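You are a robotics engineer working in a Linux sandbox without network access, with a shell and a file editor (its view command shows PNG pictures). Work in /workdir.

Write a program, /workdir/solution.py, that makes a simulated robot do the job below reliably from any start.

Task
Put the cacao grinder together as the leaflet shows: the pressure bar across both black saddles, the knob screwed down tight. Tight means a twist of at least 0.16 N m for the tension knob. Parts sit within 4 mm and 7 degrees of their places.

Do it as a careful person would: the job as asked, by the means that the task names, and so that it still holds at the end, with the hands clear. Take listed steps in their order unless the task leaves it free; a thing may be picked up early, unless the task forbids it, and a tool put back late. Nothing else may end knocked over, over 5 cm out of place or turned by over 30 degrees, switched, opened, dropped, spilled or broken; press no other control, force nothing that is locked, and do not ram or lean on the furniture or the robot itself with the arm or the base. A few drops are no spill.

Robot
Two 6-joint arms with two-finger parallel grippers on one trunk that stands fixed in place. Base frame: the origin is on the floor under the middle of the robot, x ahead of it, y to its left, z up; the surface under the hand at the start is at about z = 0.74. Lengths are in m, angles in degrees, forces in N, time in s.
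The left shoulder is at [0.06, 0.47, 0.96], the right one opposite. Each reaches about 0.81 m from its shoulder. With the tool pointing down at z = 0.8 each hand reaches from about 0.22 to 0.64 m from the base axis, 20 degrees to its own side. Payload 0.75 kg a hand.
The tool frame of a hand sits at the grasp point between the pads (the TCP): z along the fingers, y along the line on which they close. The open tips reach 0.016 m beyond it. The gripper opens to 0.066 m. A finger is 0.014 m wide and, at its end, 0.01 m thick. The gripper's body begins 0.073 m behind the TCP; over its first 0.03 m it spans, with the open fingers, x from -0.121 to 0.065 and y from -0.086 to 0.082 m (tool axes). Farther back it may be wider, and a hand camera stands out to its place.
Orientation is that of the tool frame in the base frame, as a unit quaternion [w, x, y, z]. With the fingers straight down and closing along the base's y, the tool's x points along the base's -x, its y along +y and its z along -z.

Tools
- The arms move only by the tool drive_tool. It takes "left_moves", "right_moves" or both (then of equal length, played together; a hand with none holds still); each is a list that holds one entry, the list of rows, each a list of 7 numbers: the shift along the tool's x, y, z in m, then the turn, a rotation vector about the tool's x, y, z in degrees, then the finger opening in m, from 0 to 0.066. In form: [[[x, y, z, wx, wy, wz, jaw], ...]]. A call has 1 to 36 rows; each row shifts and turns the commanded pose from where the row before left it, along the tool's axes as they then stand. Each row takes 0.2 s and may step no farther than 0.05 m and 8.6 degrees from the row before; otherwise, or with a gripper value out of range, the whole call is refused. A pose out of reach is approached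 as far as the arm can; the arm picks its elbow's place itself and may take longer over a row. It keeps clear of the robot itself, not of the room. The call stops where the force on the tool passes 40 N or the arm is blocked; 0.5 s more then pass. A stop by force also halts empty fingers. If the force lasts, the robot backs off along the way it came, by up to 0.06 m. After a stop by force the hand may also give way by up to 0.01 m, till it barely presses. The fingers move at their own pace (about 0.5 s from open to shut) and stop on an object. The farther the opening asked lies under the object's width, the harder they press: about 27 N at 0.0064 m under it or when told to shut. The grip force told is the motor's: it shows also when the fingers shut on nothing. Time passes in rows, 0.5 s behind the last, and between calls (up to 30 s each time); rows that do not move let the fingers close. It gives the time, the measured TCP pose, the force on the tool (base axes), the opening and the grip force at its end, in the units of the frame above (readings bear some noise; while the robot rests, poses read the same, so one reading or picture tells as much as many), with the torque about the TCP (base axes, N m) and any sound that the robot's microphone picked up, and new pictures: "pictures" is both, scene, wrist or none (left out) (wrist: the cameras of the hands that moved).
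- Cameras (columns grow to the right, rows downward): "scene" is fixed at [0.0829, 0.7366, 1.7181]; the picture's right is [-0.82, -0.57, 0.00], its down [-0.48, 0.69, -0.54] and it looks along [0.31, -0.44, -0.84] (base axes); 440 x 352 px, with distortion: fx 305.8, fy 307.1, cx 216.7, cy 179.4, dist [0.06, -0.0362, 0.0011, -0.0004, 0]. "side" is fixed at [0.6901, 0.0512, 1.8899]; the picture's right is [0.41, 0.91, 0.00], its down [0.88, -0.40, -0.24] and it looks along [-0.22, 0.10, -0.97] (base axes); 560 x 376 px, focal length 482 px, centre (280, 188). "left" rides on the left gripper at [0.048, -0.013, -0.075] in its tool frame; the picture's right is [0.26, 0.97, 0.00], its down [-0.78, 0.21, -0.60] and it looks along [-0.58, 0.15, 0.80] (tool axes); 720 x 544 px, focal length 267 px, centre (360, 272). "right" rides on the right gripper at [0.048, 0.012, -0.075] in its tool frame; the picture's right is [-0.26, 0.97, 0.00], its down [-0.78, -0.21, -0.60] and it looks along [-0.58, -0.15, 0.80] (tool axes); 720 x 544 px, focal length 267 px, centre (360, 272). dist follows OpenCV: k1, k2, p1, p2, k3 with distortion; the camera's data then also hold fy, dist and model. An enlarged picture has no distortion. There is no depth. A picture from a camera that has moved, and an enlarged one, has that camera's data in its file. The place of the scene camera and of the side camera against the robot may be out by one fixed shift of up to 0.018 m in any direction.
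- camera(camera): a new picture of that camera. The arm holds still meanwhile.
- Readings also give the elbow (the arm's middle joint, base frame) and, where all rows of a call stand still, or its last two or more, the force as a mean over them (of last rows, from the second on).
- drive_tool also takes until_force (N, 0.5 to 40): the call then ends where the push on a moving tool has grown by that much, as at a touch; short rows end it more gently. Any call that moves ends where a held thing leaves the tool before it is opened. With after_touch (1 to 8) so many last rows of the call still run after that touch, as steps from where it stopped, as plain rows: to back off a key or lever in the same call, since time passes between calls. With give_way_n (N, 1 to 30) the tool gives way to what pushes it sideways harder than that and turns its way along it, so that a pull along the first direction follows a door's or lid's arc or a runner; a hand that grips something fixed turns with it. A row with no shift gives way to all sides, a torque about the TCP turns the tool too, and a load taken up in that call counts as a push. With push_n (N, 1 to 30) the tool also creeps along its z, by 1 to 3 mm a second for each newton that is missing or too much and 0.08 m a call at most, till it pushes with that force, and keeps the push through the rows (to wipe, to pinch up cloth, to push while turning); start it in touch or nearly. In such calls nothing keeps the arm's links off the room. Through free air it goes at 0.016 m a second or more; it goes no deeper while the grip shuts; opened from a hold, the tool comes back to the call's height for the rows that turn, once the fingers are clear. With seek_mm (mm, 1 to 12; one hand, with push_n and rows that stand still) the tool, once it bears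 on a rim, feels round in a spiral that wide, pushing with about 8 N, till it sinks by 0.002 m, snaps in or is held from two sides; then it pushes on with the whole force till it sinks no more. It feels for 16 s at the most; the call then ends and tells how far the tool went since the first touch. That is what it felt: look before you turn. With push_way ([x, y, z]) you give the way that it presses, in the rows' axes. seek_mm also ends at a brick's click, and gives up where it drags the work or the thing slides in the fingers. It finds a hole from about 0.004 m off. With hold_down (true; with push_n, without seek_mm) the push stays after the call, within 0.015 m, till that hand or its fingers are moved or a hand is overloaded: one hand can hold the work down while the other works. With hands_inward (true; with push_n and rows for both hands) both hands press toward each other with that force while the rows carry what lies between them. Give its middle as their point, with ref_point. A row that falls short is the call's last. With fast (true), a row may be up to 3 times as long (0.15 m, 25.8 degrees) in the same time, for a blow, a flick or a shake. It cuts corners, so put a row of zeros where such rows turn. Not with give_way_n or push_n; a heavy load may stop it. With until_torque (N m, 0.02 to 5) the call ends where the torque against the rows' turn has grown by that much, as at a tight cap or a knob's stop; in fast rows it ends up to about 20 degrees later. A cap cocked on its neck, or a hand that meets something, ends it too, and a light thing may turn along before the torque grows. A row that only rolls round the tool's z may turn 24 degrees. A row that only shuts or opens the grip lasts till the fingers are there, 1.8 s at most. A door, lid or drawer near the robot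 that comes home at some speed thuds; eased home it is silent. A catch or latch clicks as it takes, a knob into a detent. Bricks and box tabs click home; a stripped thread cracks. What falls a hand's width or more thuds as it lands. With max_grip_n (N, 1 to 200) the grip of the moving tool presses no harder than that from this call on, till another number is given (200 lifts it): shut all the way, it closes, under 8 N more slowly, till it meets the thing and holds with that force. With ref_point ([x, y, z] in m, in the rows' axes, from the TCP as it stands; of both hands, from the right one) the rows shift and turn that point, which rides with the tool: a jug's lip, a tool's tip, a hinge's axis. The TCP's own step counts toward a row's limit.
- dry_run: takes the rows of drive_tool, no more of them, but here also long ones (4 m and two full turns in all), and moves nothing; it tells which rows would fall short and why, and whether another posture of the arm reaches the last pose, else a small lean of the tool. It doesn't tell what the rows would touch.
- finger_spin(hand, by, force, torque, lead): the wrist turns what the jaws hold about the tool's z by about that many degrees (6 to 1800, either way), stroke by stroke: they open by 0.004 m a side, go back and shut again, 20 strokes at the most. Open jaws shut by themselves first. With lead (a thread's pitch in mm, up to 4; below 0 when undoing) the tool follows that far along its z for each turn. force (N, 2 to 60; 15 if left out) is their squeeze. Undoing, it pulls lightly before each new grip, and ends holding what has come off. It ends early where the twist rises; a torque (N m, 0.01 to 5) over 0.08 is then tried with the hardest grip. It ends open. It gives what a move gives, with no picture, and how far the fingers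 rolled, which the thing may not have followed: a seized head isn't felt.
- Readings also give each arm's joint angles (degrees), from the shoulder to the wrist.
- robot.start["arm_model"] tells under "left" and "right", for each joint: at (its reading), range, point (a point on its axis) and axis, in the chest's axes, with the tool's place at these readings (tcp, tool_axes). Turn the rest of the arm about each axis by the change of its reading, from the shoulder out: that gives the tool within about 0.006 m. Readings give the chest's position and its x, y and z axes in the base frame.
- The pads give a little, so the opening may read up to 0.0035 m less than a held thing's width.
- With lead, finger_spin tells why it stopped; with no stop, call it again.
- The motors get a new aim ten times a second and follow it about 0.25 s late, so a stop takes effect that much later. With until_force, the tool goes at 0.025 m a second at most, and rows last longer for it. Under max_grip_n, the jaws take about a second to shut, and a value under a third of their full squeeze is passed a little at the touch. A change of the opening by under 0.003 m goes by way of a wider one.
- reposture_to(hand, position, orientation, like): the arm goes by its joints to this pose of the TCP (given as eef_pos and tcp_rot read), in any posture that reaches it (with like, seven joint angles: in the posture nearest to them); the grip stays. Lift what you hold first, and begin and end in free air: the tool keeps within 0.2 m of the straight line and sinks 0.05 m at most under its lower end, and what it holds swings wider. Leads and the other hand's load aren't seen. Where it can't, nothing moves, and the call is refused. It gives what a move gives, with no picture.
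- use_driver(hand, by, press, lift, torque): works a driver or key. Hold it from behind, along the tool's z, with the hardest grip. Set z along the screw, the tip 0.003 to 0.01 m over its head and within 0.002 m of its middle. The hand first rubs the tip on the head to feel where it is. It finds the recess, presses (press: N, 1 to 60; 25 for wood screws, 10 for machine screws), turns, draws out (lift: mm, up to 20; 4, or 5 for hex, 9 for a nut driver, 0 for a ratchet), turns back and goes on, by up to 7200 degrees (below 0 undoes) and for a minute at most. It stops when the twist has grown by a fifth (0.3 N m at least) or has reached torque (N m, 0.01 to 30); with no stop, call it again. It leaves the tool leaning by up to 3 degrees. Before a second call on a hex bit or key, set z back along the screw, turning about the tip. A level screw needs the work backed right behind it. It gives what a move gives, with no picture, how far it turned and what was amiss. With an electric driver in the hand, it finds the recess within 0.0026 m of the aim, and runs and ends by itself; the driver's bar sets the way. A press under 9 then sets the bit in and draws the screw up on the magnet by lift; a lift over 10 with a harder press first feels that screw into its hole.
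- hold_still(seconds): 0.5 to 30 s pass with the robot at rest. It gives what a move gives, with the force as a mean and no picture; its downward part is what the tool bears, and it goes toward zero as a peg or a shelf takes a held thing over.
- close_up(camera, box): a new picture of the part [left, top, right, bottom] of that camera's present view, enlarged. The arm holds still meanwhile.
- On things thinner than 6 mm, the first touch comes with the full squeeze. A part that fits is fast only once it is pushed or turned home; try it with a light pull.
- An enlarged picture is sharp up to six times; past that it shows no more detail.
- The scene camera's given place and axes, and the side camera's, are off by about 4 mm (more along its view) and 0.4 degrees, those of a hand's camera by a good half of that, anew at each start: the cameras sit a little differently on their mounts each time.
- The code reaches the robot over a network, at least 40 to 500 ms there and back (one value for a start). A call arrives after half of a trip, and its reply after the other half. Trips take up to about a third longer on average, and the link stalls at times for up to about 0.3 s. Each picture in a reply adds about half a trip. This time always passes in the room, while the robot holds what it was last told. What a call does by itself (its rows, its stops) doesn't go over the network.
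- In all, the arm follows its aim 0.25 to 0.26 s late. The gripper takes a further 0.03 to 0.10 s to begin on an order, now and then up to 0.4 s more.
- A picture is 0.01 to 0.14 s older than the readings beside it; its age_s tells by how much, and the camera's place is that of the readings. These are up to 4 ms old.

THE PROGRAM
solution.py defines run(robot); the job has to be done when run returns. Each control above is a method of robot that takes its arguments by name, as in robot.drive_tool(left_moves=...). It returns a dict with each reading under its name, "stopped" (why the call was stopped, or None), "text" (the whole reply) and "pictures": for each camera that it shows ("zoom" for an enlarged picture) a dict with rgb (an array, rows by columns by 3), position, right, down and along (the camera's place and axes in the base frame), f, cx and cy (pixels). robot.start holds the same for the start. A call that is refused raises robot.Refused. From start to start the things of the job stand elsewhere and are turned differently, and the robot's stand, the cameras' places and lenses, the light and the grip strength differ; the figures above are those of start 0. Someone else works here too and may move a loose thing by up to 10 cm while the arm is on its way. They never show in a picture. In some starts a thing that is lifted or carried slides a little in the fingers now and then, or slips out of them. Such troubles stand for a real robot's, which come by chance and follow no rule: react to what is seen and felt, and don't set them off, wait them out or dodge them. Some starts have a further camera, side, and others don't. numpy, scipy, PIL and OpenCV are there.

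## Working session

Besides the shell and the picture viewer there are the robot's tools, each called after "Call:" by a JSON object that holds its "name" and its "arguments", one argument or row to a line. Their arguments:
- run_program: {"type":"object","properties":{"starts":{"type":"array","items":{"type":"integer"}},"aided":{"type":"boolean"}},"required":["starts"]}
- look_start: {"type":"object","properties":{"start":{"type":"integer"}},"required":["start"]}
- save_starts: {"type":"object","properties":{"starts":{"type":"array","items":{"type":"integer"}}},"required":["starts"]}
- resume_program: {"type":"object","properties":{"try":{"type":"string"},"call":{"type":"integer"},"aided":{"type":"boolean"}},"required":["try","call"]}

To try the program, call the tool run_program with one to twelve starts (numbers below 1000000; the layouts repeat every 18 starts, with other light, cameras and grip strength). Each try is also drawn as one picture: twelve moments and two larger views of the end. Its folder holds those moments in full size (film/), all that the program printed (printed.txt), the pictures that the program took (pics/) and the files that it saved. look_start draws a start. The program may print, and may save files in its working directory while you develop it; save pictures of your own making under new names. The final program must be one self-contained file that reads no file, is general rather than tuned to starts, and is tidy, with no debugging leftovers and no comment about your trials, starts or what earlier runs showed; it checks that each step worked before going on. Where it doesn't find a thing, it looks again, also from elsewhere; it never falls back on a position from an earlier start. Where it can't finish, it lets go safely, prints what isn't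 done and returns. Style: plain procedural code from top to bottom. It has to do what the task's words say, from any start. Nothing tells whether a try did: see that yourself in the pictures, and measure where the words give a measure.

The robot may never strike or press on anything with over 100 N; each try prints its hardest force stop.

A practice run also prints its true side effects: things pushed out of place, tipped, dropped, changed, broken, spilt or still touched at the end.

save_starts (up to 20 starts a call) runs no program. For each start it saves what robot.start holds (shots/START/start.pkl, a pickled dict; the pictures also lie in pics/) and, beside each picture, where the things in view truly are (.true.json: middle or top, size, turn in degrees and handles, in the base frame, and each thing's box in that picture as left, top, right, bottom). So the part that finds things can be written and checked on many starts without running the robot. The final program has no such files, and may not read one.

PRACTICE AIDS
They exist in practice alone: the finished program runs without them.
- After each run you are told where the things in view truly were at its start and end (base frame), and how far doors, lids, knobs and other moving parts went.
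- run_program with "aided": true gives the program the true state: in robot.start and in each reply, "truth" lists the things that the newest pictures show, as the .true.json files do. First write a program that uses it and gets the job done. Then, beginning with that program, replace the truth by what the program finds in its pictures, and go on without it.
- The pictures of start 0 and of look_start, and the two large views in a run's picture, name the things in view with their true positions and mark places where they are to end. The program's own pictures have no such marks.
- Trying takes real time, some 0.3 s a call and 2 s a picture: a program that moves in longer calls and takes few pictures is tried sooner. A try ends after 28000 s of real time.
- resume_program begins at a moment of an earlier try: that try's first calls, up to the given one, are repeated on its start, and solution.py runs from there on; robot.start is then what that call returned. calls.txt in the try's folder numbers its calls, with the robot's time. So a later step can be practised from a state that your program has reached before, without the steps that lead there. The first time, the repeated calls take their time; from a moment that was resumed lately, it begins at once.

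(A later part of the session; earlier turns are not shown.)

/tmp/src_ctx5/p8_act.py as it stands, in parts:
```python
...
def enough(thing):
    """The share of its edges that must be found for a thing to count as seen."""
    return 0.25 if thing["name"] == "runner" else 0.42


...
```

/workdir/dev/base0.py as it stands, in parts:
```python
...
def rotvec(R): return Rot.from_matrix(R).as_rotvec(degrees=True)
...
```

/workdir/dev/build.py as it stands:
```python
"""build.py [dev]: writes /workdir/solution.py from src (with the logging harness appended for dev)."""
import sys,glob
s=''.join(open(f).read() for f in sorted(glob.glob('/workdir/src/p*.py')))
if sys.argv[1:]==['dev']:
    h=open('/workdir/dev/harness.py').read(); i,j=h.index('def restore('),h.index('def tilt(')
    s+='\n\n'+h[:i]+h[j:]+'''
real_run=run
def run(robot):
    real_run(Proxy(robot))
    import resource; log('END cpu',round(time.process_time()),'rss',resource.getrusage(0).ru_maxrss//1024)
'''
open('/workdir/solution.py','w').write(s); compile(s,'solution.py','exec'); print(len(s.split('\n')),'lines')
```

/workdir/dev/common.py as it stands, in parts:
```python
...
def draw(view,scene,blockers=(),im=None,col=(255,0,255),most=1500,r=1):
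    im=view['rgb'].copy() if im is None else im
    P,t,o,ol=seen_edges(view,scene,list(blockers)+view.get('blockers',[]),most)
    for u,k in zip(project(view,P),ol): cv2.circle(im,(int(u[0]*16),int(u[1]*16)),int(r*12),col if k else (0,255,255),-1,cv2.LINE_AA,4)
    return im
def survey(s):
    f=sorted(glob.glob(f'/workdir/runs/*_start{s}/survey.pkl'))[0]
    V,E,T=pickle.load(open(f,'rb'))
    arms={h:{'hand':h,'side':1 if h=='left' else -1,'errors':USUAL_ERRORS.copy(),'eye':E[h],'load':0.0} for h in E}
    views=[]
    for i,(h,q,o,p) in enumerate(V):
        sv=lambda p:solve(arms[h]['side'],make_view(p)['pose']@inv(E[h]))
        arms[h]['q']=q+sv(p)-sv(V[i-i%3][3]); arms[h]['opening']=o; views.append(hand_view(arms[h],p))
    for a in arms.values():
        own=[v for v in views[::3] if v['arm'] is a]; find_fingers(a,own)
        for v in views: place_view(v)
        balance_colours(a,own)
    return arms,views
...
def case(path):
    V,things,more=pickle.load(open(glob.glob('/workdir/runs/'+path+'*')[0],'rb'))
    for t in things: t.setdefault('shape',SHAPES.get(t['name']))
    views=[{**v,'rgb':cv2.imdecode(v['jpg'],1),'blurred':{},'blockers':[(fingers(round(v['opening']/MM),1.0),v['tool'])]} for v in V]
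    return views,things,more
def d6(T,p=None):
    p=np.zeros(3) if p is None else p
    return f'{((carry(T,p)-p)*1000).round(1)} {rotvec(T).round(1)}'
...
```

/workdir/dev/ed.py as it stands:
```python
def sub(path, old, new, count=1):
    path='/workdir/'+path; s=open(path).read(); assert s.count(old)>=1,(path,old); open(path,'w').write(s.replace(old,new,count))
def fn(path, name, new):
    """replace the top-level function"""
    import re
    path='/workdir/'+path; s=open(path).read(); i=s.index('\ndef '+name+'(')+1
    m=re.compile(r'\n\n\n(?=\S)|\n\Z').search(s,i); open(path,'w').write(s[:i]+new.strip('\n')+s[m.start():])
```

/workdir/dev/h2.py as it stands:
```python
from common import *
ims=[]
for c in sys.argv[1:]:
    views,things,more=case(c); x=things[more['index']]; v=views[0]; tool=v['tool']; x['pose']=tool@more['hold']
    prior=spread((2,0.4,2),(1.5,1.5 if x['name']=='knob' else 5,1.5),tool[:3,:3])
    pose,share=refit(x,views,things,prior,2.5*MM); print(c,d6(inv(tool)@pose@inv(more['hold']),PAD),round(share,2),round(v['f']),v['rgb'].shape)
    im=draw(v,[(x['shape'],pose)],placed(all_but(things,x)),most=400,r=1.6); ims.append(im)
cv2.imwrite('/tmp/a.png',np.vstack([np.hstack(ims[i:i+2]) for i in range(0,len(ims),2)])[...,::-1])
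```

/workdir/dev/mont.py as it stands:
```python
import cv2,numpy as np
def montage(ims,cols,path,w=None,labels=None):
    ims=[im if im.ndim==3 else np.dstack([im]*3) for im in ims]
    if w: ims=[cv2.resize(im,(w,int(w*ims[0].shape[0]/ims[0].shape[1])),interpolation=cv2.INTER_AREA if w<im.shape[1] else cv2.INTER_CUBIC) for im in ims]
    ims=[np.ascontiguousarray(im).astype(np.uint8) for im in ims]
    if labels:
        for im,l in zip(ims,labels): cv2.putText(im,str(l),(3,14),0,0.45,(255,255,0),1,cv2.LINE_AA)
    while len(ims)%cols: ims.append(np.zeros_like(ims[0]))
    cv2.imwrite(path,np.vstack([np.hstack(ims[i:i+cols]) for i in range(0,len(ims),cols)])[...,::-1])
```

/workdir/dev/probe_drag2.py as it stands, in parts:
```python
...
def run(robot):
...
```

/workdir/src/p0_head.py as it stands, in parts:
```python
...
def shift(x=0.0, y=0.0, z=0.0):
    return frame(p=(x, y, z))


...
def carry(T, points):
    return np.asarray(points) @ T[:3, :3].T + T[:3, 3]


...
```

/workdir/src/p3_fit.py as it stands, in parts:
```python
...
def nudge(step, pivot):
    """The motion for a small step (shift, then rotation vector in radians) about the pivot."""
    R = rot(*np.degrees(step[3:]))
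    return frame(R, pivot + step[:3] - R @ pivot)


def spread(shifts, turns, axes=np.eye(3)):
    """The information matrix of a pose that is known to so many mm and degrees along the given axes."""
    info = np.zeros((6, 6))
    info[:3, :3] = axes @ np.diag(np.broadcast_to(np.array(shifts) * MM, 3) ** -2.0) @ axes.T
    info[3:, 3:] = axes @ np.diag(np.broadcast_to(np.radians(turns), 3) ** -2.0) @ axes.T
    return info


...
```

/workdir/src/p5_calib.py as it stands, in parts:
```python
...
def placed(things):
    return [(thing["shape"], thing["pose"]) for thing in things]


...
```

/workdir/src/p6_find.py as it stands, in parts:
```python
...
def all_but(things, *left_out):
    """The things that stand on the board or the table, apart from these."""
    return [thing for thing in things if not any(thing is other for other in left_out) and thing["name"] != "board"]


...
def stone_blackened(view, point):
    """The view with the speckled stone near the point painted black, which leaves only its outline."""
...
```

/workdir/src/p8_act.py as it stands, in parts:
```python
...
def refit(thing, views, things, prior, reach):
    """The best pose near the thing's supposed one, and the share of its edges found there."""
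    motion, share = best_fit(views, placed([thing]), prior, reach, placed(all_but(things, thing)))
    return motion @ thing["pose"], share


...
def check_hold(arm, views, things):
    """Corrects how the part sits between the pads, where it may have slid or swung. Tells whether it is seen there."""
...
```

```bash
cd /workdir; for c in "040_start32 30[0-9]" "040_start36 2(2[5-9]|3[0-5])" "040_start36 (29[6-9]|30[0-6])" "040_start50 3(3[5-9]|4[0-3])"; do set -- $c; echo == $1; grep -E "^\[$2 " runs/$1/log.txt | grep -E "refit|hold|lying|jaw" | cut -c1-100; done; cd dev; python h2.py 040_start32/cases/309_hold 040_start36/cases/235_hold 040_start36/cases/306_hold 040_start50/cases/343_hold
```

```text
== 040_start32
[303 513]   jaw 0  [(51.5, 6.5), (51.1, 30.9)]
[309 526]   refit runner [0.6 2.5 2.3] [-0.6 -0.  -1.3] 0.38
[309 526]   refit runner [0.1 1.8 0.9] [-0.1  0.  -0.7] 0.39
[309 526]   refit runner [0.2 0.2 0.9] [-0.7  0.4 -0.9] 0.3
[309 526]   refit runner [0.6 0.9 2.5] [-0.3  0.1  0.1] 0.3
[309 526]   refit runner [ 0.2 -0.7 -0.1] [-0.5  0.2 -0.2] 0.27
[309 526]   refit runner [-0.2 -0.2  0. ] [0.2 0.1 0.2] 0.29
[309 526]   refit runner [-0.2 -1.7  1.5] [ 2.1 -0.6  0.7] 0.31
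[309 526]   refit runner [ 0.5 -1.8  2.6] [4.1 0.2 0.6] 0.28
[309 526]   hold change (tool axes) [ 0. -0.  0.] [-0. -0. -0.] False
== 040_start36
[230 317]   jaw 0  [(51.9, 5.6), (51.2, 24.2)]
[235 326]   refit runner [-1.2 -1.7 -3.1] [ 0.4  0.1 -0.3] 0.4
[235 326]   refit runner [-0.2 -1.5 -2.6] [ 1.5 -0.1 -0.9] 0.27
[235 326]   refit runner [-0.3 -4.2 -3. ] [ 1.3 -0.2 -0. ] 0.35
[235 326]   refit runner [-0.1 -1.1 -0.5] [ 1.5  0.2 -0.7] 0.41
[235 326]   refit runner [-0.2 -4.2 -3.4] [1.6 0.1 0.2] 0.26
[235 326]   refit runner [-0.1  0.2 -0.3] [-2.9  0.1  0.1] 0.34
[235 326]   refit runner [-0.   0.6 -3.4] [-5.5  0.5  0.1] 0.34
[235 326]   refit runner [0.3 5.4 3.3] [-3.6 -0.   0.3] 0.26
[235 326]   hold change (tool axes) [-0. -0.  0.] [-0. -0.  0.] False
== 040_start36
[301 427]   jaw 0  [(51.4, 5.6), (51.1, 24.6)]
[306 434]   refit runner [ 0.2  0.1 -0.2] [-2.   0.  -0.5] 0.37
[306 434]   refit runner [ 0.8 -0.6 -1.3] [-2.1  0.   0.3] 0.4
[306 434]   refit runner [ 0.3 -1.2 -2. ] [ 0.8 -0.6  1.7] 0.25
[306 434]   refit runner [-0.2 -0.6 -0.6] [ 0.1 -0.1 -0. ] 0.37
[306 434]   refit runner [ 0.4  0.5 -0.6] [ 1.7 -0.2  0.5] 0.26
[306 434]   refit runner [-0.4 -2.   1.5] [ 3.5 -0.6 -1.1] 0.4
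[306 434]   refit runner [ 0.3 -0.  -1.1] [ 4.9 -0.2 -0.4] 0.35
[306 434]   refit runner [-0.4 -4.4  2.8] [ 8.5 -0.3  0.1] 0.33
[306 434]   hold change (tool axes) [0. 0. 0.] [-0.  0.  0.] False
== 040_start50
[337 538]   jaw 0  [(51.6, 7.9), (50.7, 31.6)]
[343 552]   refit runner [-0.1  0.7 -0.1] [ 0.7  0.1 -0.8] 0.39
[343 552]   refit runner [-0.1  0.6  0.2] [ 0.9 -0.  -0.9] 0.38
[343 552]   refit runner [-0.2  3.2  2.1] [-2.8 -0.   0.5] 0.34
[343 552]   refit runner [-0.1  1.2 -1.5] [-1.3  0.1 -0.6] 0.36
[343 552]   refit runner [-0.   2.3  2.4] [-0.1  0.6  1.2] 0.32
[343 552]   refit runner [-0.2  5.7  3.7] [-2.8 -0.  -0.2] 0.37
[343 552]   refit runner [0.3 1.2 0.1] [-0.5 -0.2  0. ] 0.32
[343 552]   refit runner [-0.2  3.5  2.4] [-1.5  0.2 -0.3] 0.32
[343 552]   hold change (tool axes) [0. 0. 0.] [-0. -0.  0.] False
040_start32/cases/309_hold [ 2.1  0.5 -2.6] [ 0.1 -0.6  1.3] 0.38 606 (544, 720, 3)
040_start36/cases/235_hold [2.1 1.1 2.8] [-0.1 -0.4  0.3] 0.4 613 (544, 720, 3)
040_start36/cases/306_hold [-0.   0.2  0.2] [ 0.  -2.   0.5] 0.37 610 (544, 720, 3)
040_start50/cases/343_hold [-0.7  0.1  0.1] [ 0.1 -0.7  0.8] 0.39 626 (544, 720, 3)
```

View /tmp/a.png

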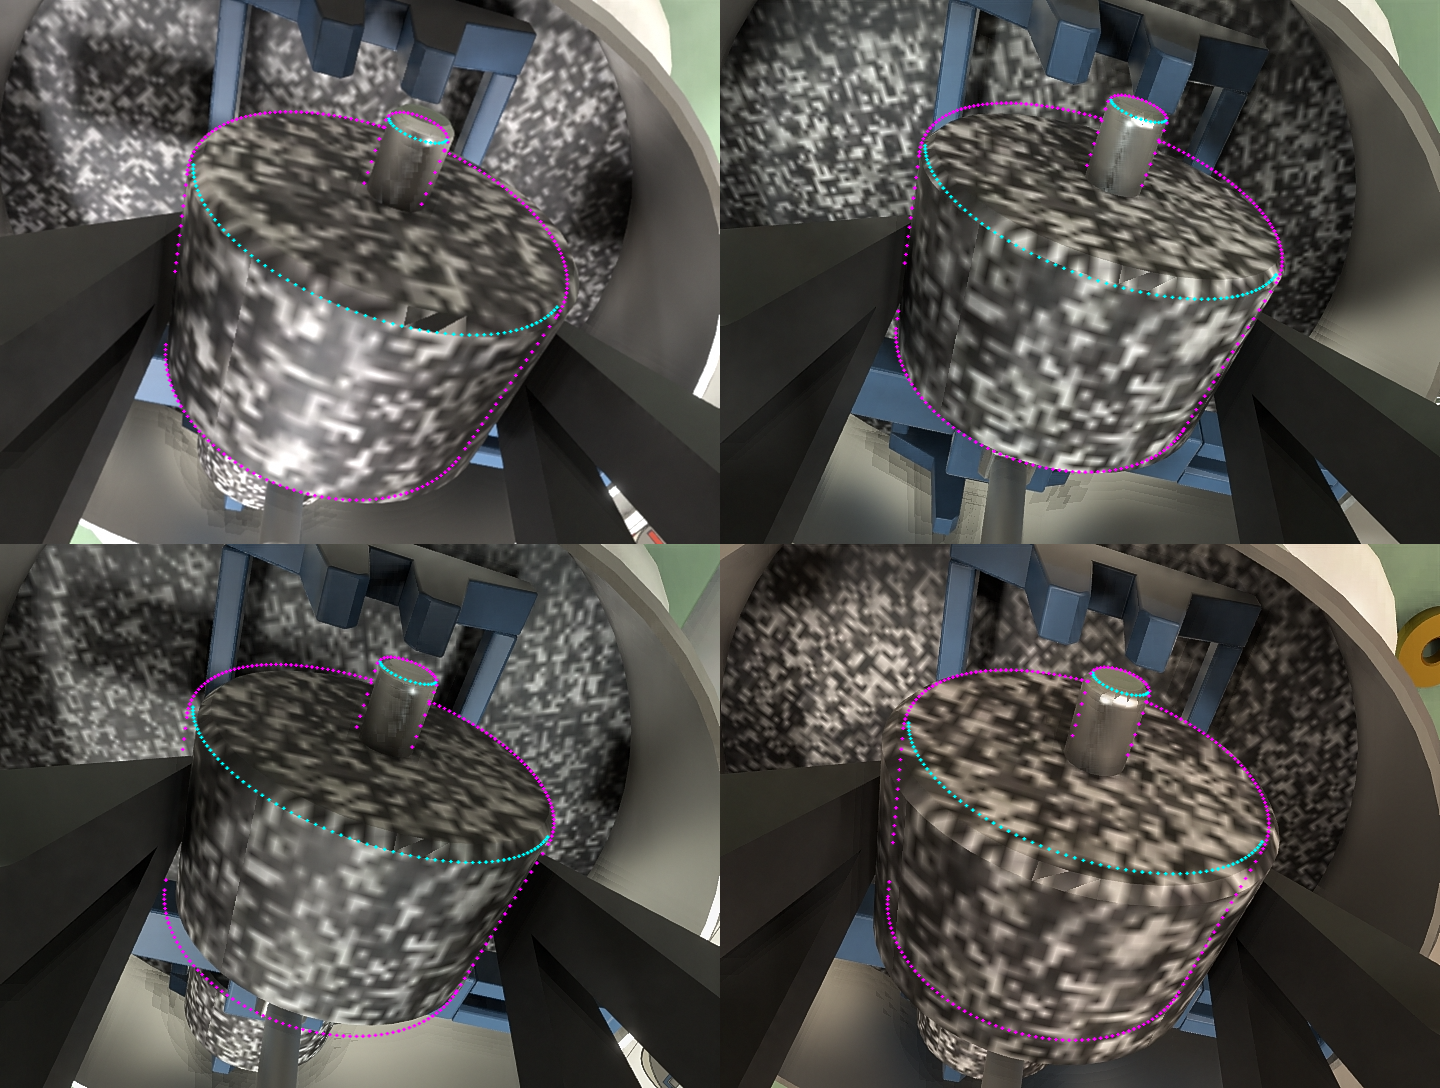

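```bash
cd /workdir; for c in "040_start32 31[0-5]" "040_start36 2(3[6-9]|4[0-1])" "040_start36 (30[7-9]|31[0-2])" "040_start50 3(4[4-9])"; do set -- $c; echo == $1; grep -E "^\[$2 " runs/$1/log.txt | grep -E "refit|hold" | cut -c1-100; done; ls runs/040_start{32,36,50}/cases | grep hold_runner | tr '\n' ' '; sed -n 60,138p src/p1_shape.py
```

```text
== 040_start32
[312 535]   refit runner [-0.5  0.1  0.3] [ 0.1 -1.  -0.9] 0.38
[312 535]   refit runner [-2.1  0.4  1.7] [ 0.2 -0.5 -0.8] 0.41
[312 535]   refit runner [-0.5  0.3  0.7] [-0.3 -0.4 -0.9] 0.32
[312 535]   refit runner [0.6 0.6 2.4] [-0.  -0.4  0.1] 0.37
[312 535]   refit runner [ 0.6  0.2 -0.2] [-0.1 -0.4 -0.2] 0.31
[312 535]   refit runner [ 0.9  0.  -0.1] [-0.5 -1.3  0.9] 0.34
[312 535]   refit runner [ 1.7 -0.2  1.6] [ 0.3  1.6 -0.1] 0.39
[312 535]   refit runner [ 2.7 -0.1  2.8] [-0.5  0.8  0.7] 0.26
[312 535]   hold change (tool axes) [ 0. -0.  0.] [-0. -0. -0.] False
== 040_start36
[240 340]   refit runner [ 1.3 -1.4 -1.9] [-0.2  2.8  0.6] 0.47
[240 340]   hold change (tool axes) [1.3 1.4 1.7] [-0.2 -2.8 -0.6] True
== 040_start36
[310 444]   refit runner [-1.  -1.2 -1.9] [-0.2  2.1  0.9] 0.44
[310 444]   refit runner [-1.2 -1.4 -2.4] [-0.2  1.9  0.8] 0.49
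[310 444]   hold change (tool axes) [-1.   1.4  2.5] [-0.3 -1.9 -0.8] True
== 040_start50
[346 563]   refit runner [0.6 0.  0.2] [-0.1 -1.  -0.9] 0.38
[346 563]   refit runner [-0.5 -0.3  5.2] [-0.1  2.2  0.5] 0.5
[346 563]   hold change (tool axes) [ 0.  -0.3 -5.2] [ 0.   2.2 -0.5] True
273_hold_runner.pkl 309_hold_runner.pkl 312_hold_runner.pkl 333_hold_runner.pkl 235_hold_runner.pkl 240_hold_runner.pkl 272_hold_runner.pkl 306_hold_runner.pkl 310_hold_runner.pkl 332_hold_runner.pkl 295_hold_runner.pkl 310_hold_runner.pkl 343_hold_runner.pkl 346_hold_runner.pkl 367_hold_runner.pkl 378_hold_runner.pkl 393_hold_runner.pkl 405_hold_runner.pkl     edges = []
    for i, point in enumerate(ring):
        edges.append(edge_samples((point + UP * (z0 + bevel)) * MM, (point + UP * (z1 - bevel)) * MM,
                                  outward[i - 1], outward[i], smooth=True))
        for z, facing in ((z0, -UP), (z1, UP)):
            edges.append([np.r_[(point + sides[i] / 2 + UP * z) * MM, unit(sides[i]), outward[i], facing,
                                bevel * MM, 1, norm(sides[i]) * MM]])
    corners = np.vstack([ring[::4] + UP * z0, ring[::4] + UP * z1]) * MM
    return {**rod(radius - wave, z0, z1), "edges": np.vstack(edges), "corners": corners}


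def pierced(solid, hole, *mouths):
    """The solid with a hole along z. The hole, and its chamfered mouth, are given as the solids that fill them."""
    rims = np.vstack([filler["edges"] for filler in (hole, *mouths)])
    rims = rims[np.abs(rims[:, 5]) < 0.5]
    rims[:, [6, 7, 9, 10]] *= -1
    walls = hole["planes"][np.abs(hole["planes"][:, 2]) < 0.5]
    return {**solid, "hole": {"planes": walls, "radius": hole["radius"]}, "edges": np.vstack([solid["edges"], rims])}


def depth_inside(solid, points):
    """How deep the points lie in the solid; negative outside."""
    depth = np.full(len(points), np.inf)
    if len(solid["planes"]):
        depth = -(points @ solid["planes"][:, :3].T + solid["planes"][:, 3]).max(1)
    if solid["radius"]:
        depth = np.minimum(depth, solid["radius"] - np.hypot(points[:, 0], points[:, 1]))
    if solid.get("hole"):
        depth = np.minimum(depth, -depth_inside(solid["hole"], points))
    return depth


def model(*solids, creases=()):
    """Joins solids, dropping the edges that lie buried or in a seam; creases are further edges to look for."""
    edges = list(creases)
    for solid in solids:
        own = solid["edges"]
        keep = np.ones(len(own), bool)
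        for other in solids:
            if other is not solid:
                for n1, n2 in ((own[:, 6:9], own[:, 9:12]), (own[:, 9:12], own[:, 6:9])):
                    keep &= depth_inside(other, own[:, :3] + 0.2 * MM * n1 - 0.1 * MM * n2) < 0
        edges.append(own[keep])
    corners = np.vstack([solid["corners"] for solid in solids])
    corners = corners[ConvexHull(corners).vertices]
    middle = (corners.min(0) + corners.max(0)) / 2
    return {"solids": solids, "edges": np.vstack(edges), "corners": corners, "middle": middle,
            "reach": norm(corners - middle, axis=1).max()}


def ray_span(solid, eye, rays):
    """Where the rays eye + t * ray enter and leave a convex solid."""
    enter, leave = np.full(len(rays), -np.inf), np.full(len(rays), np.inf)
    if len(solid["planes"]):
        slope = solid["planes"][:, :3] @ rays.T + 1e-15
        t = -(solid["planes"][:, :3] @ eye + solid["planes"][:, 3])[:, None] / slope
        enter, leave = np.where(slope < 0, t, -np.inf).max(0), np.where(slope > 0, t, np.inf).min(0)
    if solid["radius"]:
        a, b = (rays[:, :2] ** 2).sum(1) + 1e-15, rays[:, :2] @ eye[:2]
        root = b * b - a * (eye[:2] @ eye[:2] - solid["radius"] ** 2)
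        half = np.sqrt(np.maximum(root, 0))
        enter = np.maximum(enter, np.where(root > 0, (-b - half) / a, np.inf))
        leave = np.minimum(leave, (-b + half) / a)
    return enter, leave


def first_hit(shape, T, eye, rays):
    """The t at which each ray eye + t * ray first meets the placed shape; infinite if it misses."""
    eye, rays = carry(inv(T), eye), rays @ T[:3, :3]
    hit = np.full(len(rays), np.inf)
    offset = shape["middle"] - eye
    near = np.flatnonzero(offset @ offset - (unit(rays) @ offset) ** 2 < shape["reach"] ** 2)
    for solid in shape["solids"] if len(near) else ():
        enter, leave = ray_span(solid, eye, rays[near])
        if solid["hole"]:
            hole_in, hole_out = ray_span(solid["hole"], eye, rays[near])
            enter = np.where((hole_in <= enter) & (hole_out > enter), hole_out, enter)
        hit[near] = np.minimum(hit[near], np.where((enter < leave) & (leave > 0), enter, np.inf))
    return hit
```

```bash
cd /workdir/dev; cat > h4.py <<'E'
from common import *
ims=[]
for c in sys.argv[1:]:
    views,things,more=case(c); x=things[more['index']]; v=views[0]; tool=v['tool']; arm={'held':x,'hold':more['hold']}
    r=check_hold(arm,views,things); print(c,r,d6(arm['hold']@inv(more['hold']),PAD))
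    im=draw(v,[(x['shape'],x['pose'])],placed(all_but(things,x)),most=400,r=1.6); ims.append(cv2.resize(im,(600,453),interpolation=cv2.INTER_AREA))
cv2.imwrite('/tmp/a.png',np.vstack([np.hstack(ims[i:i+2]) for i in range(0,len(ims),2)])[...,::-1])
E
python h4.py 040_start32/cases/312_hold 040_start36/cases/240_hold 040_start36/cases/310_hold 040_start50/cases/346_hold
```

```text
040_start32/cases/312_hold False [ 0. -0.  0.] [-0. -0. -0.]
040_start36/cases/240_hold True [1.3 1.4 1.7] [-0.2 -2.8 -0.6]
040_start36/cases/310_hold True [-1.   1.4  2.5] [-0.3 -1.9 -0.8]
040_start50/cases/346_hold True [ 0.  -0.3 -5.2] [ 0.   2.2 -0.5]
```

View /tmp/a.png

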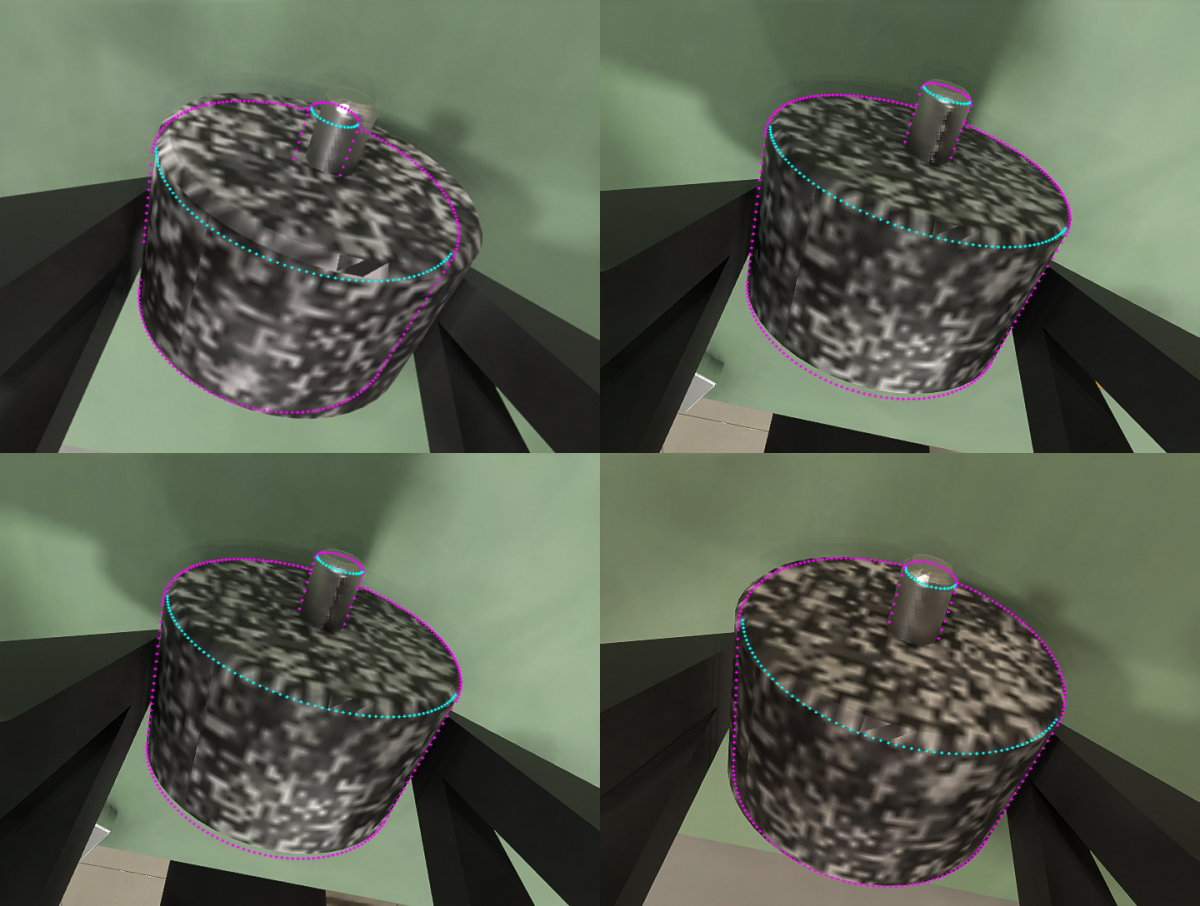

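```bash
cd /workdir/dev; cat > h5.py <<'E'
from common import *
def shrunk(v,k):
    return {**v,'rgb':cv2.resize(v['rgb'],None,fx=k,fy=k,interpolation=cv2.INTER_AREA),'f':v['f']*k,'centre':(v['centre']+0.5)*k-0.5,'blurred':{}}
P=[('040_start32',309,312),('040_start36',235,240),('040_start36',306,310),('040_start50',343,346)]
for run,*calls in P:
  for c in calls[::-1]:
    views,things,more=case(f'{run}/cases/{c}_hold'); x=things[more['index']]; v=views[0]; tool=v['tool']; out=[]
    for w in (v,shrunk(v,.5),shrunk(v,.33),shrunk(v,.25),stone_blackened(v,carry(tool,PAD))):
        prior=spread((2,0.4,3),(1.5,5,1.5),tool[:3,:3]); R=[]
        for reach in (2.5,6):
            x['pose']=tool@more['hold']; R.append(refit(x,[w],things,prior,reach*MM))
        pose,share=max(R,key=lambda r:r[1]); H=inv(tool)@pose@inv(more['hold'])
        out.append('%4.1f %4.1f %4.1f r%3.0f s%.2f'%(*((carry(H,PAD)-PAD)*1000),rotvec(H)[1],share))
    print(run[4:],c,' | '.join(out))
E
python h5.py
```

```text
start32 312  2.1  0.5 -2.5 r -0 s0.43 |  2.2  0.7 -3.0 r -1 s0.45 |  2.5  0.8 -3.4 r  0 s0.49 |  2.6  0.8 -3.6 r  0 s0.51 |  4.3  0.4 -6.2 r -1 s0.29
start32 309  1.7  0.0 -1.1 r -0 s0.39 |  2.2  0.7 -3.2 r  0 s0.38 |  2.1  0.7 -3.0 r  0 s0.36 |  2.2  0.5 -3.0 r -0 s0.36 | -0.5  0.1 -3.5 r -3 s0.06
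start36 240  1.2  1.4  1.9 r -3 s0.46 |  1.2  1.4  2.1 r -2 s0.49 |  1.4  1.3  2.3 r -3 s0.49 |  1.5  1.2  2.2 r -2 s0.49 |  2.6  0.7 -0.2 r -5 s0.25
start36 235  2.1  1.1  2.9 r -0 s0.39 |  1.9  0.5  2.5 r -1 s0.32 |  1.9  0.3  1.8 r -1 s0.33 |  1.8  0.4  1.8 r -1 s0.37 | -0.4  0.0 -2.3 r  2 s0.03
start36 310 -1.1  1.4  2.7 r -2 s0.49 | -1.1  1.4  3.0 r -1 s0.50 | -0.6  1.1  2.6 r -5 s0.50 | -0.8  1.1  2.7 r -1 s0.47 |  0.8  0.3 -0.1 r -4 s0.26
start36 306 -1.0  1.4  2.8 r -2 s0.48 | -0.7  1.1  2.6 r -1 s0.39 | -0.2  0.7  2.1 r -1 s0.38 | -0.3  0.6  2.0 r -2 s0.40 |  1.1  0.1 -0.6 r -0 s0.03
start50 346  0.1 -0.3 -5.3 r  2 s0.49 | -0.0 -0.6 -5.7 r -4 s0.50 |  0.4 -0.6 -5.7 r -1 s0.52 |  0.5 -0.6 -5.6 r  3 s0.56 |  2.6 -0.9 -8.7 r  0 s0.32
start50 343 -0.7  0.1  0.2 r -1 s0.39 | -0.4 -0.2 -4.2 r -4 s0.39 | -0.5 -0.3 -4.8 r -4 s0.41 | -0.1 -0.3 -5.4 r  2 s0.40 | -2.4 -0.2 -5.6 r -0 s0.05
```

```bash
cd /workdir/dev; cat > h6.py <<'E'
from common import *
def shrunk(v,k):
    return {**v,'rgb':cv2.resize(v['rgb'],None,fx=k,fy=k,interpolation=cv2.INTER_AREA),'f':v['f']*k,'centre':(v['centre']+0.5)*k-0.5,'blurred':{}}
F=[f for f in sorted(glob.glob('/workdir/runs/0[34]*/cases/*_hold_runner.pkl')) if f.split('/')[3]>='037']; print(len(F))
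for f in F:
    views,things,more=case(f[len('/workdir/runs/'):]); x=things[more['index']]; v=views[0]; tool=v['tool']; out=[]; S=[]
    for w in (v,shrunk(v,.3)):
        prior=spread((2,0.5,3),(1.5,5,1.5),tool[:3,:3]); R=[]
        for swung,reach in ((0,2.5),(0,6),(12,4),(-12,4),(24,4),(-24,4)):
            x['pose']=tool@nudge(np.radians([0,0,0,0,swung,0]),PAD)@more['hold']; R.append(refit(x,[w],things,prior,reach*MM))
        pose,share=max(R[:2],key=lambda r:r[1]); H=inv(tool)@pose@inv(more['hold']); p2,s2=max(R[2:],key=lambda r:r[1])
        out.append('%4.1f %4.1f %4.1f r%3.0f s%.2f sw%3.0f %.2f'%(*((carry(H,PAD)-PAD)*1000),rotvec(H)[1],share,rotvec(inv(tool)@p2@inv(more['hold']))[1],s2)); S.append((share,s2,H))
    odd=S[1][1]>S[1][0]-0.01 or S[1][0]<0.34 or norm(carry(S[0][2],PAD)-carry(S[1][2],PAD))>1.5*MM
    if odd: print(f[14:-16].replace('/cases','').replace('start',''),' | '.join(out))
E
timeout 580 python h6.py
```

```text
103
037_3/279 -1.4  0.3 -0.8 r  2 s0.34 sw 24 0.33 | -0.8  0.4 -1.1 r  2 s0.30 sw 22 0.40
037_3/290 -1.7  0.5 -1.2 r  3 s0.32 sw 25 0.34 | -0.1  0.3 -2.3 r  1 s0.29 sw-19 0.34
037_3/301 -2.0  1.2 -3.7 r  2 s0.30 sw 26 0.29 | -0.7  0.4 -1.9 r  2 s0.35 sw 10 0.33
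037_7/251 -0.2 -0.4 -1.0 r -2 s0.49 sw -9 0.39 | -1.5 -0.0 -0.2 r -4 s0.36 sw-12 0.33
037_7/294 -1.1  0.3 -5.5 r  3 s0.36 sw 18 0.36 | -0.4 -0.1 -7.0 r  4 s0.34 sw 19 0.32
037_7/299 -0.9  0.3 -0.3 r  1 s0.37 sw 13 0.59 |  1.9 -0.4 -2.2 r  2 s0.48 sw 12 0.57
037_7/329 -0.2  0.5  0.6 r  1 s0.34 sw 24 0.43 |  6.1  0.5  1.7 r -2 s0.35 sw 24 0.44
037_7/396  0.3 -0.4 -1.1 r -3 s0.54 sw-10 0.43 |  0.1 -0.1 -1.0 r -2 s0.38 sw -8 0.37
037_7/482 -0.9 -0.2  0.3 r -0 s0.36 sw 13 0.35 | -0.3  0.2 -1.4 r  1 s0.32 sw 21 0.37
037_7/494 -0.8  0.1 -1.1 r  1 s0.33 sw 21 0.42 | -0.7  0.3 -7.1 r  7 s0.34 sw 22 0.31
037_7/507 -4.4  0.2 -5.3 r  6 s0.31 sw 18 0.37 |  0.8 -0.5 -8.2 r 10 s0.41 sw 14 0.36
037_7/543 -0.9  0.1  0.9 r  0 s0.33 sw 20 0.52 | -1.3 -0.1  0.4 r  4 s0.32 sw 20 0.49
037_7/547  0.5  0.0 -0.5 r  2 s0.61 sw 11 0.42 |  0.5  0.1 -0.6 r  2 s0.57 sw  6 0.58
037_7/567  0.8 -0.4  0.3 r -2 s0.51 sw-10 0.44 |  0.6 -0.0  0.4 r -2 s0.42 sw -7 0.42
038_26/260  0.4  0.1 -2.7 r  4 s0.47 sw  8 0.54 |  0.9 -0.1 -3.2 r  4 s0.45 sw  8 0.44
038_26/275  0.5 -0.1 -0.6 r  9 s0.40 sw 13 0.57 |  1.2 -0.0 -1.7 r  9 s0.41 sw 12 0.42
039_33/297 -0.5  0.1  0.3 r -4 s0.41 sw -9 0.46 |  0.3  0.0 -0.4 r -2 s0.38 sw-10 0.42
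039_43/113 -5.6  0.0  1.2 r -1 s0.75 sw 10 0.29 |  0.6 -0.1 -3.9 r  2 s0.45 sw 10 0.37
039_43/376 -0.2  0.0  0.1 r  0 s0.50 sw 10 0.39 | -0.1  0.2 -0.0 r  0 s0.40 sw  8 0.40
039_43/391 -0.1 -0.0  0.2 r  0 s0.47 sw  9 0.39 |  0.1  0.2  0.1 r -0 s0.37 sw  8 0.37
040_32/309  1.7  0.1 -1.2 r -0 s0.39 sw-12 0.31 |  2.2  0.8 -3.2 r -0 s0.36 sw-13 0.33
040_36/235  2.1  1.2  2.8 r -0 s0.41 sw-13 0.42 |  1.6  0.5  2.3 r -1 s0.34 sw 11 0.34
040_36/240  1.2  1.5  1.8 r -3 s0.47 sw-11 0.45 |  1.3  1.4  2.4 r -2 s0.51 sw -7 0.51
040_37/406 -3.7  0.7 -0.9 r -0 s0.73 sw-24 0.74 | -3.6  0.5 -0.6 r -0 s0.62 sw-12 0.62
040_50/343 -0.7  0.1  0.2 r -1 s0.39 sw-21 0.39 | -0.6 -0.3 -4.7 r -4 s0.39 sw-10 0.33
040_50/393 -0.1 -0.0 -0.1 r  2 s0.42 sw 11 0.41 | -0.4  0.3  0.3 r  1 s0.38 sw 10 0.45
040_50/405  0.3  0.2 -0.0 r -1 s0.37 sw 12 0.54 |  0.2  0.2 -0.7 r -2 s0.35 sw 12 0.44
```

```bash
cd /workdir/dev; cat > h7.py <<'E'
from common import *
for c in '040_start32/309 040_start32/312 040_start36/235 040_start36/306 040_start50/343 040_start50/346 037_start3/279 037_start3/290 037_start3/301 037_start7/294 037_start7/329 037_start7/482 037_start7/494 037_start7/507 037_start7/543 040_start50/393 040_start50/405'.split():
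    views,things,more=case(c.replace('/','/cases/')+'_hold'); x=things[more['index']]; v=views[0]; tool=v['tool']; out=[]
    prior=spread((2,0.6,2.5),(1.5,5,1.5),tool[:3,:3])
    for swung,dz,reach in ((0,0,2.5),(0,0,6),(0,4,4),(0,-4,4),(12,0,4),(24,0,4)):
        x['pose']=tool@shift(z=dz*MM)@nudge(np.radians([0,0,0,0,swung,0]),PAD)@more['hold']; pose,share=refit(x,[v],things,prior,reach*MM); H=inv(tool)@pose@inv(more['hold'])
        out.append('%4.1f %4.1f r%3.0f %.2f'%(*((carry(H,PAD)-PAD)*1000)[[0,2]],rotvec(H)[1],share))
    print(c.replace('start',''),' | '.join(out))
E
python h7.py
```

```text
040_32/309  2.1 -2.9 r -1 0.38 |  1.7 -1.2 r -0 0.39 | -1.7  1.1 r -3 0.33 |  2.8 -4.0 r -1 0.42 | -0.1 -0.7 r 12 0.28 | -0.2 -0.0 r 24 0.32
040_32/312  0.3 -0.3 r -1 0.37 |  2.0 -2.5 r  0 0.43 | -1.4  1.0 r  1 0.31 |  2.6 -3.5 r -1 0.45 |  0.4 -0.5 r 12 0.32 | -0.7  0.3 r 24 0.32
040_36/235  2.1  2.8 r -0 0.41 |  0.8  3.9 r -2 0.38 |  0.3  4.6 r -2 0.36 |  2.3  2.8 r  1 0.38 |  4.4  2.4 r 11 0.36 |  4.4  2.9 r 22 0.26
040_36/306 -0.7  1.3 r -2 0.40 | -1.0  2.9 r -2 0.48 | -1.0  3.2 r -1 0.47 |  3.4 -0.4 r -2 0.30 | -0.7  3.0 r 14 0.27 |  1.0  0.4 r 26 0.27
040_50/343 -0.7  0.2 r -1 0.39 | -0.7 -0.1 r -1 0.38 | -0.8  0.6 r -1 0.38 |  0.2 -5.4 r  2 0.46 | -3.1 -1.7 r 15 0.34 | -2.6 -2.1 r 24 0.32
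040_50/346 -0.7 -0.1 r -1 0.38 |  0.3 -5.6 r  2 0.49 | -3.3 -2.4 r -0 0.33 |  0.4 -5.9 r -2 0.57 | -2.1 -2.6 r 13 0.32 | -3.1 -1.3 r 24 0.33
037_3/279 -1.4 -0.8 r  2 0.34 | -0.9 -1.1 r  3 0.33 | -3.5  0.7 r  0 0.29 | -0.7 -1.3 r  3 0.35 | -0.2 -1.1 r 10 0.32 | -0.1 -0.9 r 24 0.34
037_3/290 -1.7 -1.2 r  3 0.32 | -1.6 -1.3 r  2 0.31 | -4.1  0.5 r -2 0.31 |  0.9 -3.1 r  3 0.31 | -0.0 -0.5 r 11 0.31 |  0.5 -1.9 r 25 0.35
037_3/301 -2.0 -3.9 r  2 0.29 | -1.2 -2.9 r  3 0.26 | -2.6 -1.1 r  3 0.27 | -1.3 -3.1 r -0 0.31 | -1.7 -0.8 r  9 0.26 | -0.3 -0.5 r 26 0.29
037_7/294  0.2 -0.9 r  0 0.30 | -1.6 -4.3 r  4 0.33 |  0.2  3.4 r -1 0.28 | -2.2 -3.6 r  4 0.36 |  0.2 -1.7 r 10 0.33 | -1.0 -1.1 r 18 0.36
037_7/329  6.1  0.9 r -3 0.35 | -0.6  1.5 r  1 0.34 | -1.3  3.8 r -2 0.34 |  0.2 -3.7 r  2 0.37 | -0.9 -2.4 r 13 0.37 |  0.1 -2.0 r 25 0.43
037_7/482 -0.9  0.3 r -0 0.35 | -0.9 -3.8 r  2 0.36 | -3.5  0.8 r  3 0.34 | -0.2 -3.2 r  0 0.36 |  0.6 -2.4 r 13 0.34 |  0.2 -3.4 r 24 0.35
037_7/494 -0.3  0.1 r  1 0.30 | -0.4 -1.5 r  2 0.31 | -1.4  3.9 r -0 0.28 | -0.7 -3.6 r -1 0.36 |  0.2 -3.3 r 13 0.35 | -0.1 -4.6 r 21 0.40
037_7/507 -4.2 -3.2 r  1 0.31 | -4.4 -5.3 r  6 0.31 | -4.7 -2.5 r  1 0.33 | -0.8 -4.8 r  1 0.34 | -0.9 -2.2 r 14 0.31 | -2.6  1.2 r 18 0.37
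037_7/543 -0.9  0.8 r -0 0.33 | -0.9  0.7 r -0 0.32 |  3.2  7.0 r -3 0.32 | -0.6 -1.0 r  3 0.32 |  1.0 -1.9 r 14 0.45 |  1.3 -2.8 r 20 0.52
040_50/393 -0.1 -0.1 r  2 0.42 | -0.1 -0.1 r  2 0.42 | -0.3  0.2 r  2 0.42 |  0.1 -0.3 r  2 0.42 |  0.7 -0.3 r 11 0.41 | -0.2  0.8 r 24 0.38
040_50/405  0.3  0.1 r -1 0.37 |  0.4 -0.1 r -1 0.36 | -1.3  1.0 r  2 0.34 |  0.4 -1.0 r  5 0.39 |  1.3 -2.0 r 12 0.54 | -0.1 -0.6 r 23 0.42
```

```bash
cd /workdir; python - <<'E'
import sys; sys.path.insert(0,'dev')
from ed import *
fn('src/p8_act.py','check_hold','''def check_hold(arm, views, things):
    """Corrects how the part sits between the pads, where it may have slid or swung. Tells whether it is seen there."""
    thing, tool, found = arm["held"], views[0]["tool"], []
    needed, unlikely = (0.4, 0.08) if thing["name"] == "runner" else (enough(thing), 0.18)
    prior = spread((2, 0.5, 2.5), (1.5, 1.5 if thing["name"] == "knob" else 5, 1.5), tool[:3, :3])
    guesses = [(np.eye(4), 2.5, 0), (np.eye(4), 6, 0.03), (shift(z=-4 * MM), 4, 0.03), (shift(z=4 * MM), 4, 0.03)]
    guesses += [(nudge(np.radians([0, 0, 0, 0, swung, 0]), PAD), 4, unlikely) for swung in (12, -12, 24, -24, 36, -36)]
    for motion, reach, handicap in guesses:
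        thing["pose"] = tool @ motion @ arm["hold"]
        pose, share = refit(thing, views, things, prior, reach * MM)
        found.append((share - handicap, share, pose))
        if share - handicap > needed + unlikely:
            break
    _, share, pose = max(found, key=lambda option: option[0])
    if share > needed:
        arm["hold"] = inv(tool) @ pose
    thing["pose"] = tool @ arm["hold"]
    return share > needed
''')
E
cd dev; cat > h8.py <<'E'
from common import *
F=[f for f in sorted(glob.glob('/workdir/runs/0[34]*/cases/*_hold_*.pkl')) if f.split('/')[3]>='039']; print(len(F))
for f in F:
    views,things,more=case(f[len('/workdir/runs/'):]); x=things[more['index']]; arm={'held':x,'hold':more['hold']}
    r=check_hold(arm,views,things); H=arm['hold']@inv(more['hold'])
    if not r or norm(carry(H,PAD)-PAD)>3.5*MM or norm(rotvec(H))>5: print(f[14:-4].replace('/cases',''),r,d6(H,PAD))
E
timeout 570 python h8.py
```

```text
202
039_start30/208_hold_cradle True [3.2 1.  1.3] [0.9 0.1 1. ]
039_start31/544_hold_scraper True [-3.6  0.7  2.9] [-0.2  2.5 -0.6]
039_start33/538_hold_scraper True [3.2 0.2 2.3] [ 0.9 -0.7  0.3]
039_start34/751_hold_seat False [ 0. -0.  0.] [ 0.  0. -0.]
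039_start34/755_hold_seat False [ 0. -0.  0.] [ 0.  0. -0.]
039_start43/113_hold_runner True [-5.6  0.   1.2] [-2.2 -1.   3.2]
040_start32/309_hold_runner True [ 2.8  0.8 -4. ] [ 0.3 -0.8  0.6]
040_start32/312_hold_runner True [ 2.3  0.6 -2.9] [ 0.2 -0.5  0.9]
040_start32/333_hold_runner True [-1.4  0.7 -3.2] [ 0.1  1.6 -0.7]
040_start36/235_hold_runner True [2.1 1.2 2.7] [ 0.  -0.4  0.1]
040_start36/362_hold_saddle True [ 2.8  0.5 -5. ] [-0.4  1.1  1.1]
040_start36/404_hold_saddle True [-2.8  0.2 -4.9] [0.3 0.3 0.1]
040_start36/693_hold_spring True [ 2.5  0.7 -3.6] [-0.9 -3.4 -0.1]
040_start37/406_hold_runner True [-3.7  0.7 -0.9] [ 0.1 -0.3 -0.2]
040_start37/647_hold_scraper False [-0.  0. -0.] [0. 0. 0.]
040_start46/307_hold_cradle True [-5.2  0.3  5. ] [0.3 0.1 0. ]
040_start46/870_hold_knob True [ 1.6  0.7 -5.9] [-1.3  0.1 -0.8]
040_start46/875_hold_knob True [ 4.2  0.1 -8.6] [ 0.2 -0.5 -0.4]
040_start46/904_hold_knob False [0. 0. 0.] [-0.  0.  0.]
040_start50/343_hold_runner True [ 0.1 -0.4 -5.4] [ 0.   2.2 -0.6]
040_start50/346_hold_runner True [ 0.4 -0.7 -5.9] [ 0.4 -1.7  0.6]
040_start50/405_hold_runner True [ 1.3 -0.2 -2. ] [-0.4 12.2 -1.4]
```

```bash
cd /workdir; python dev/build.py dev
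```

```text
2888 lines
```

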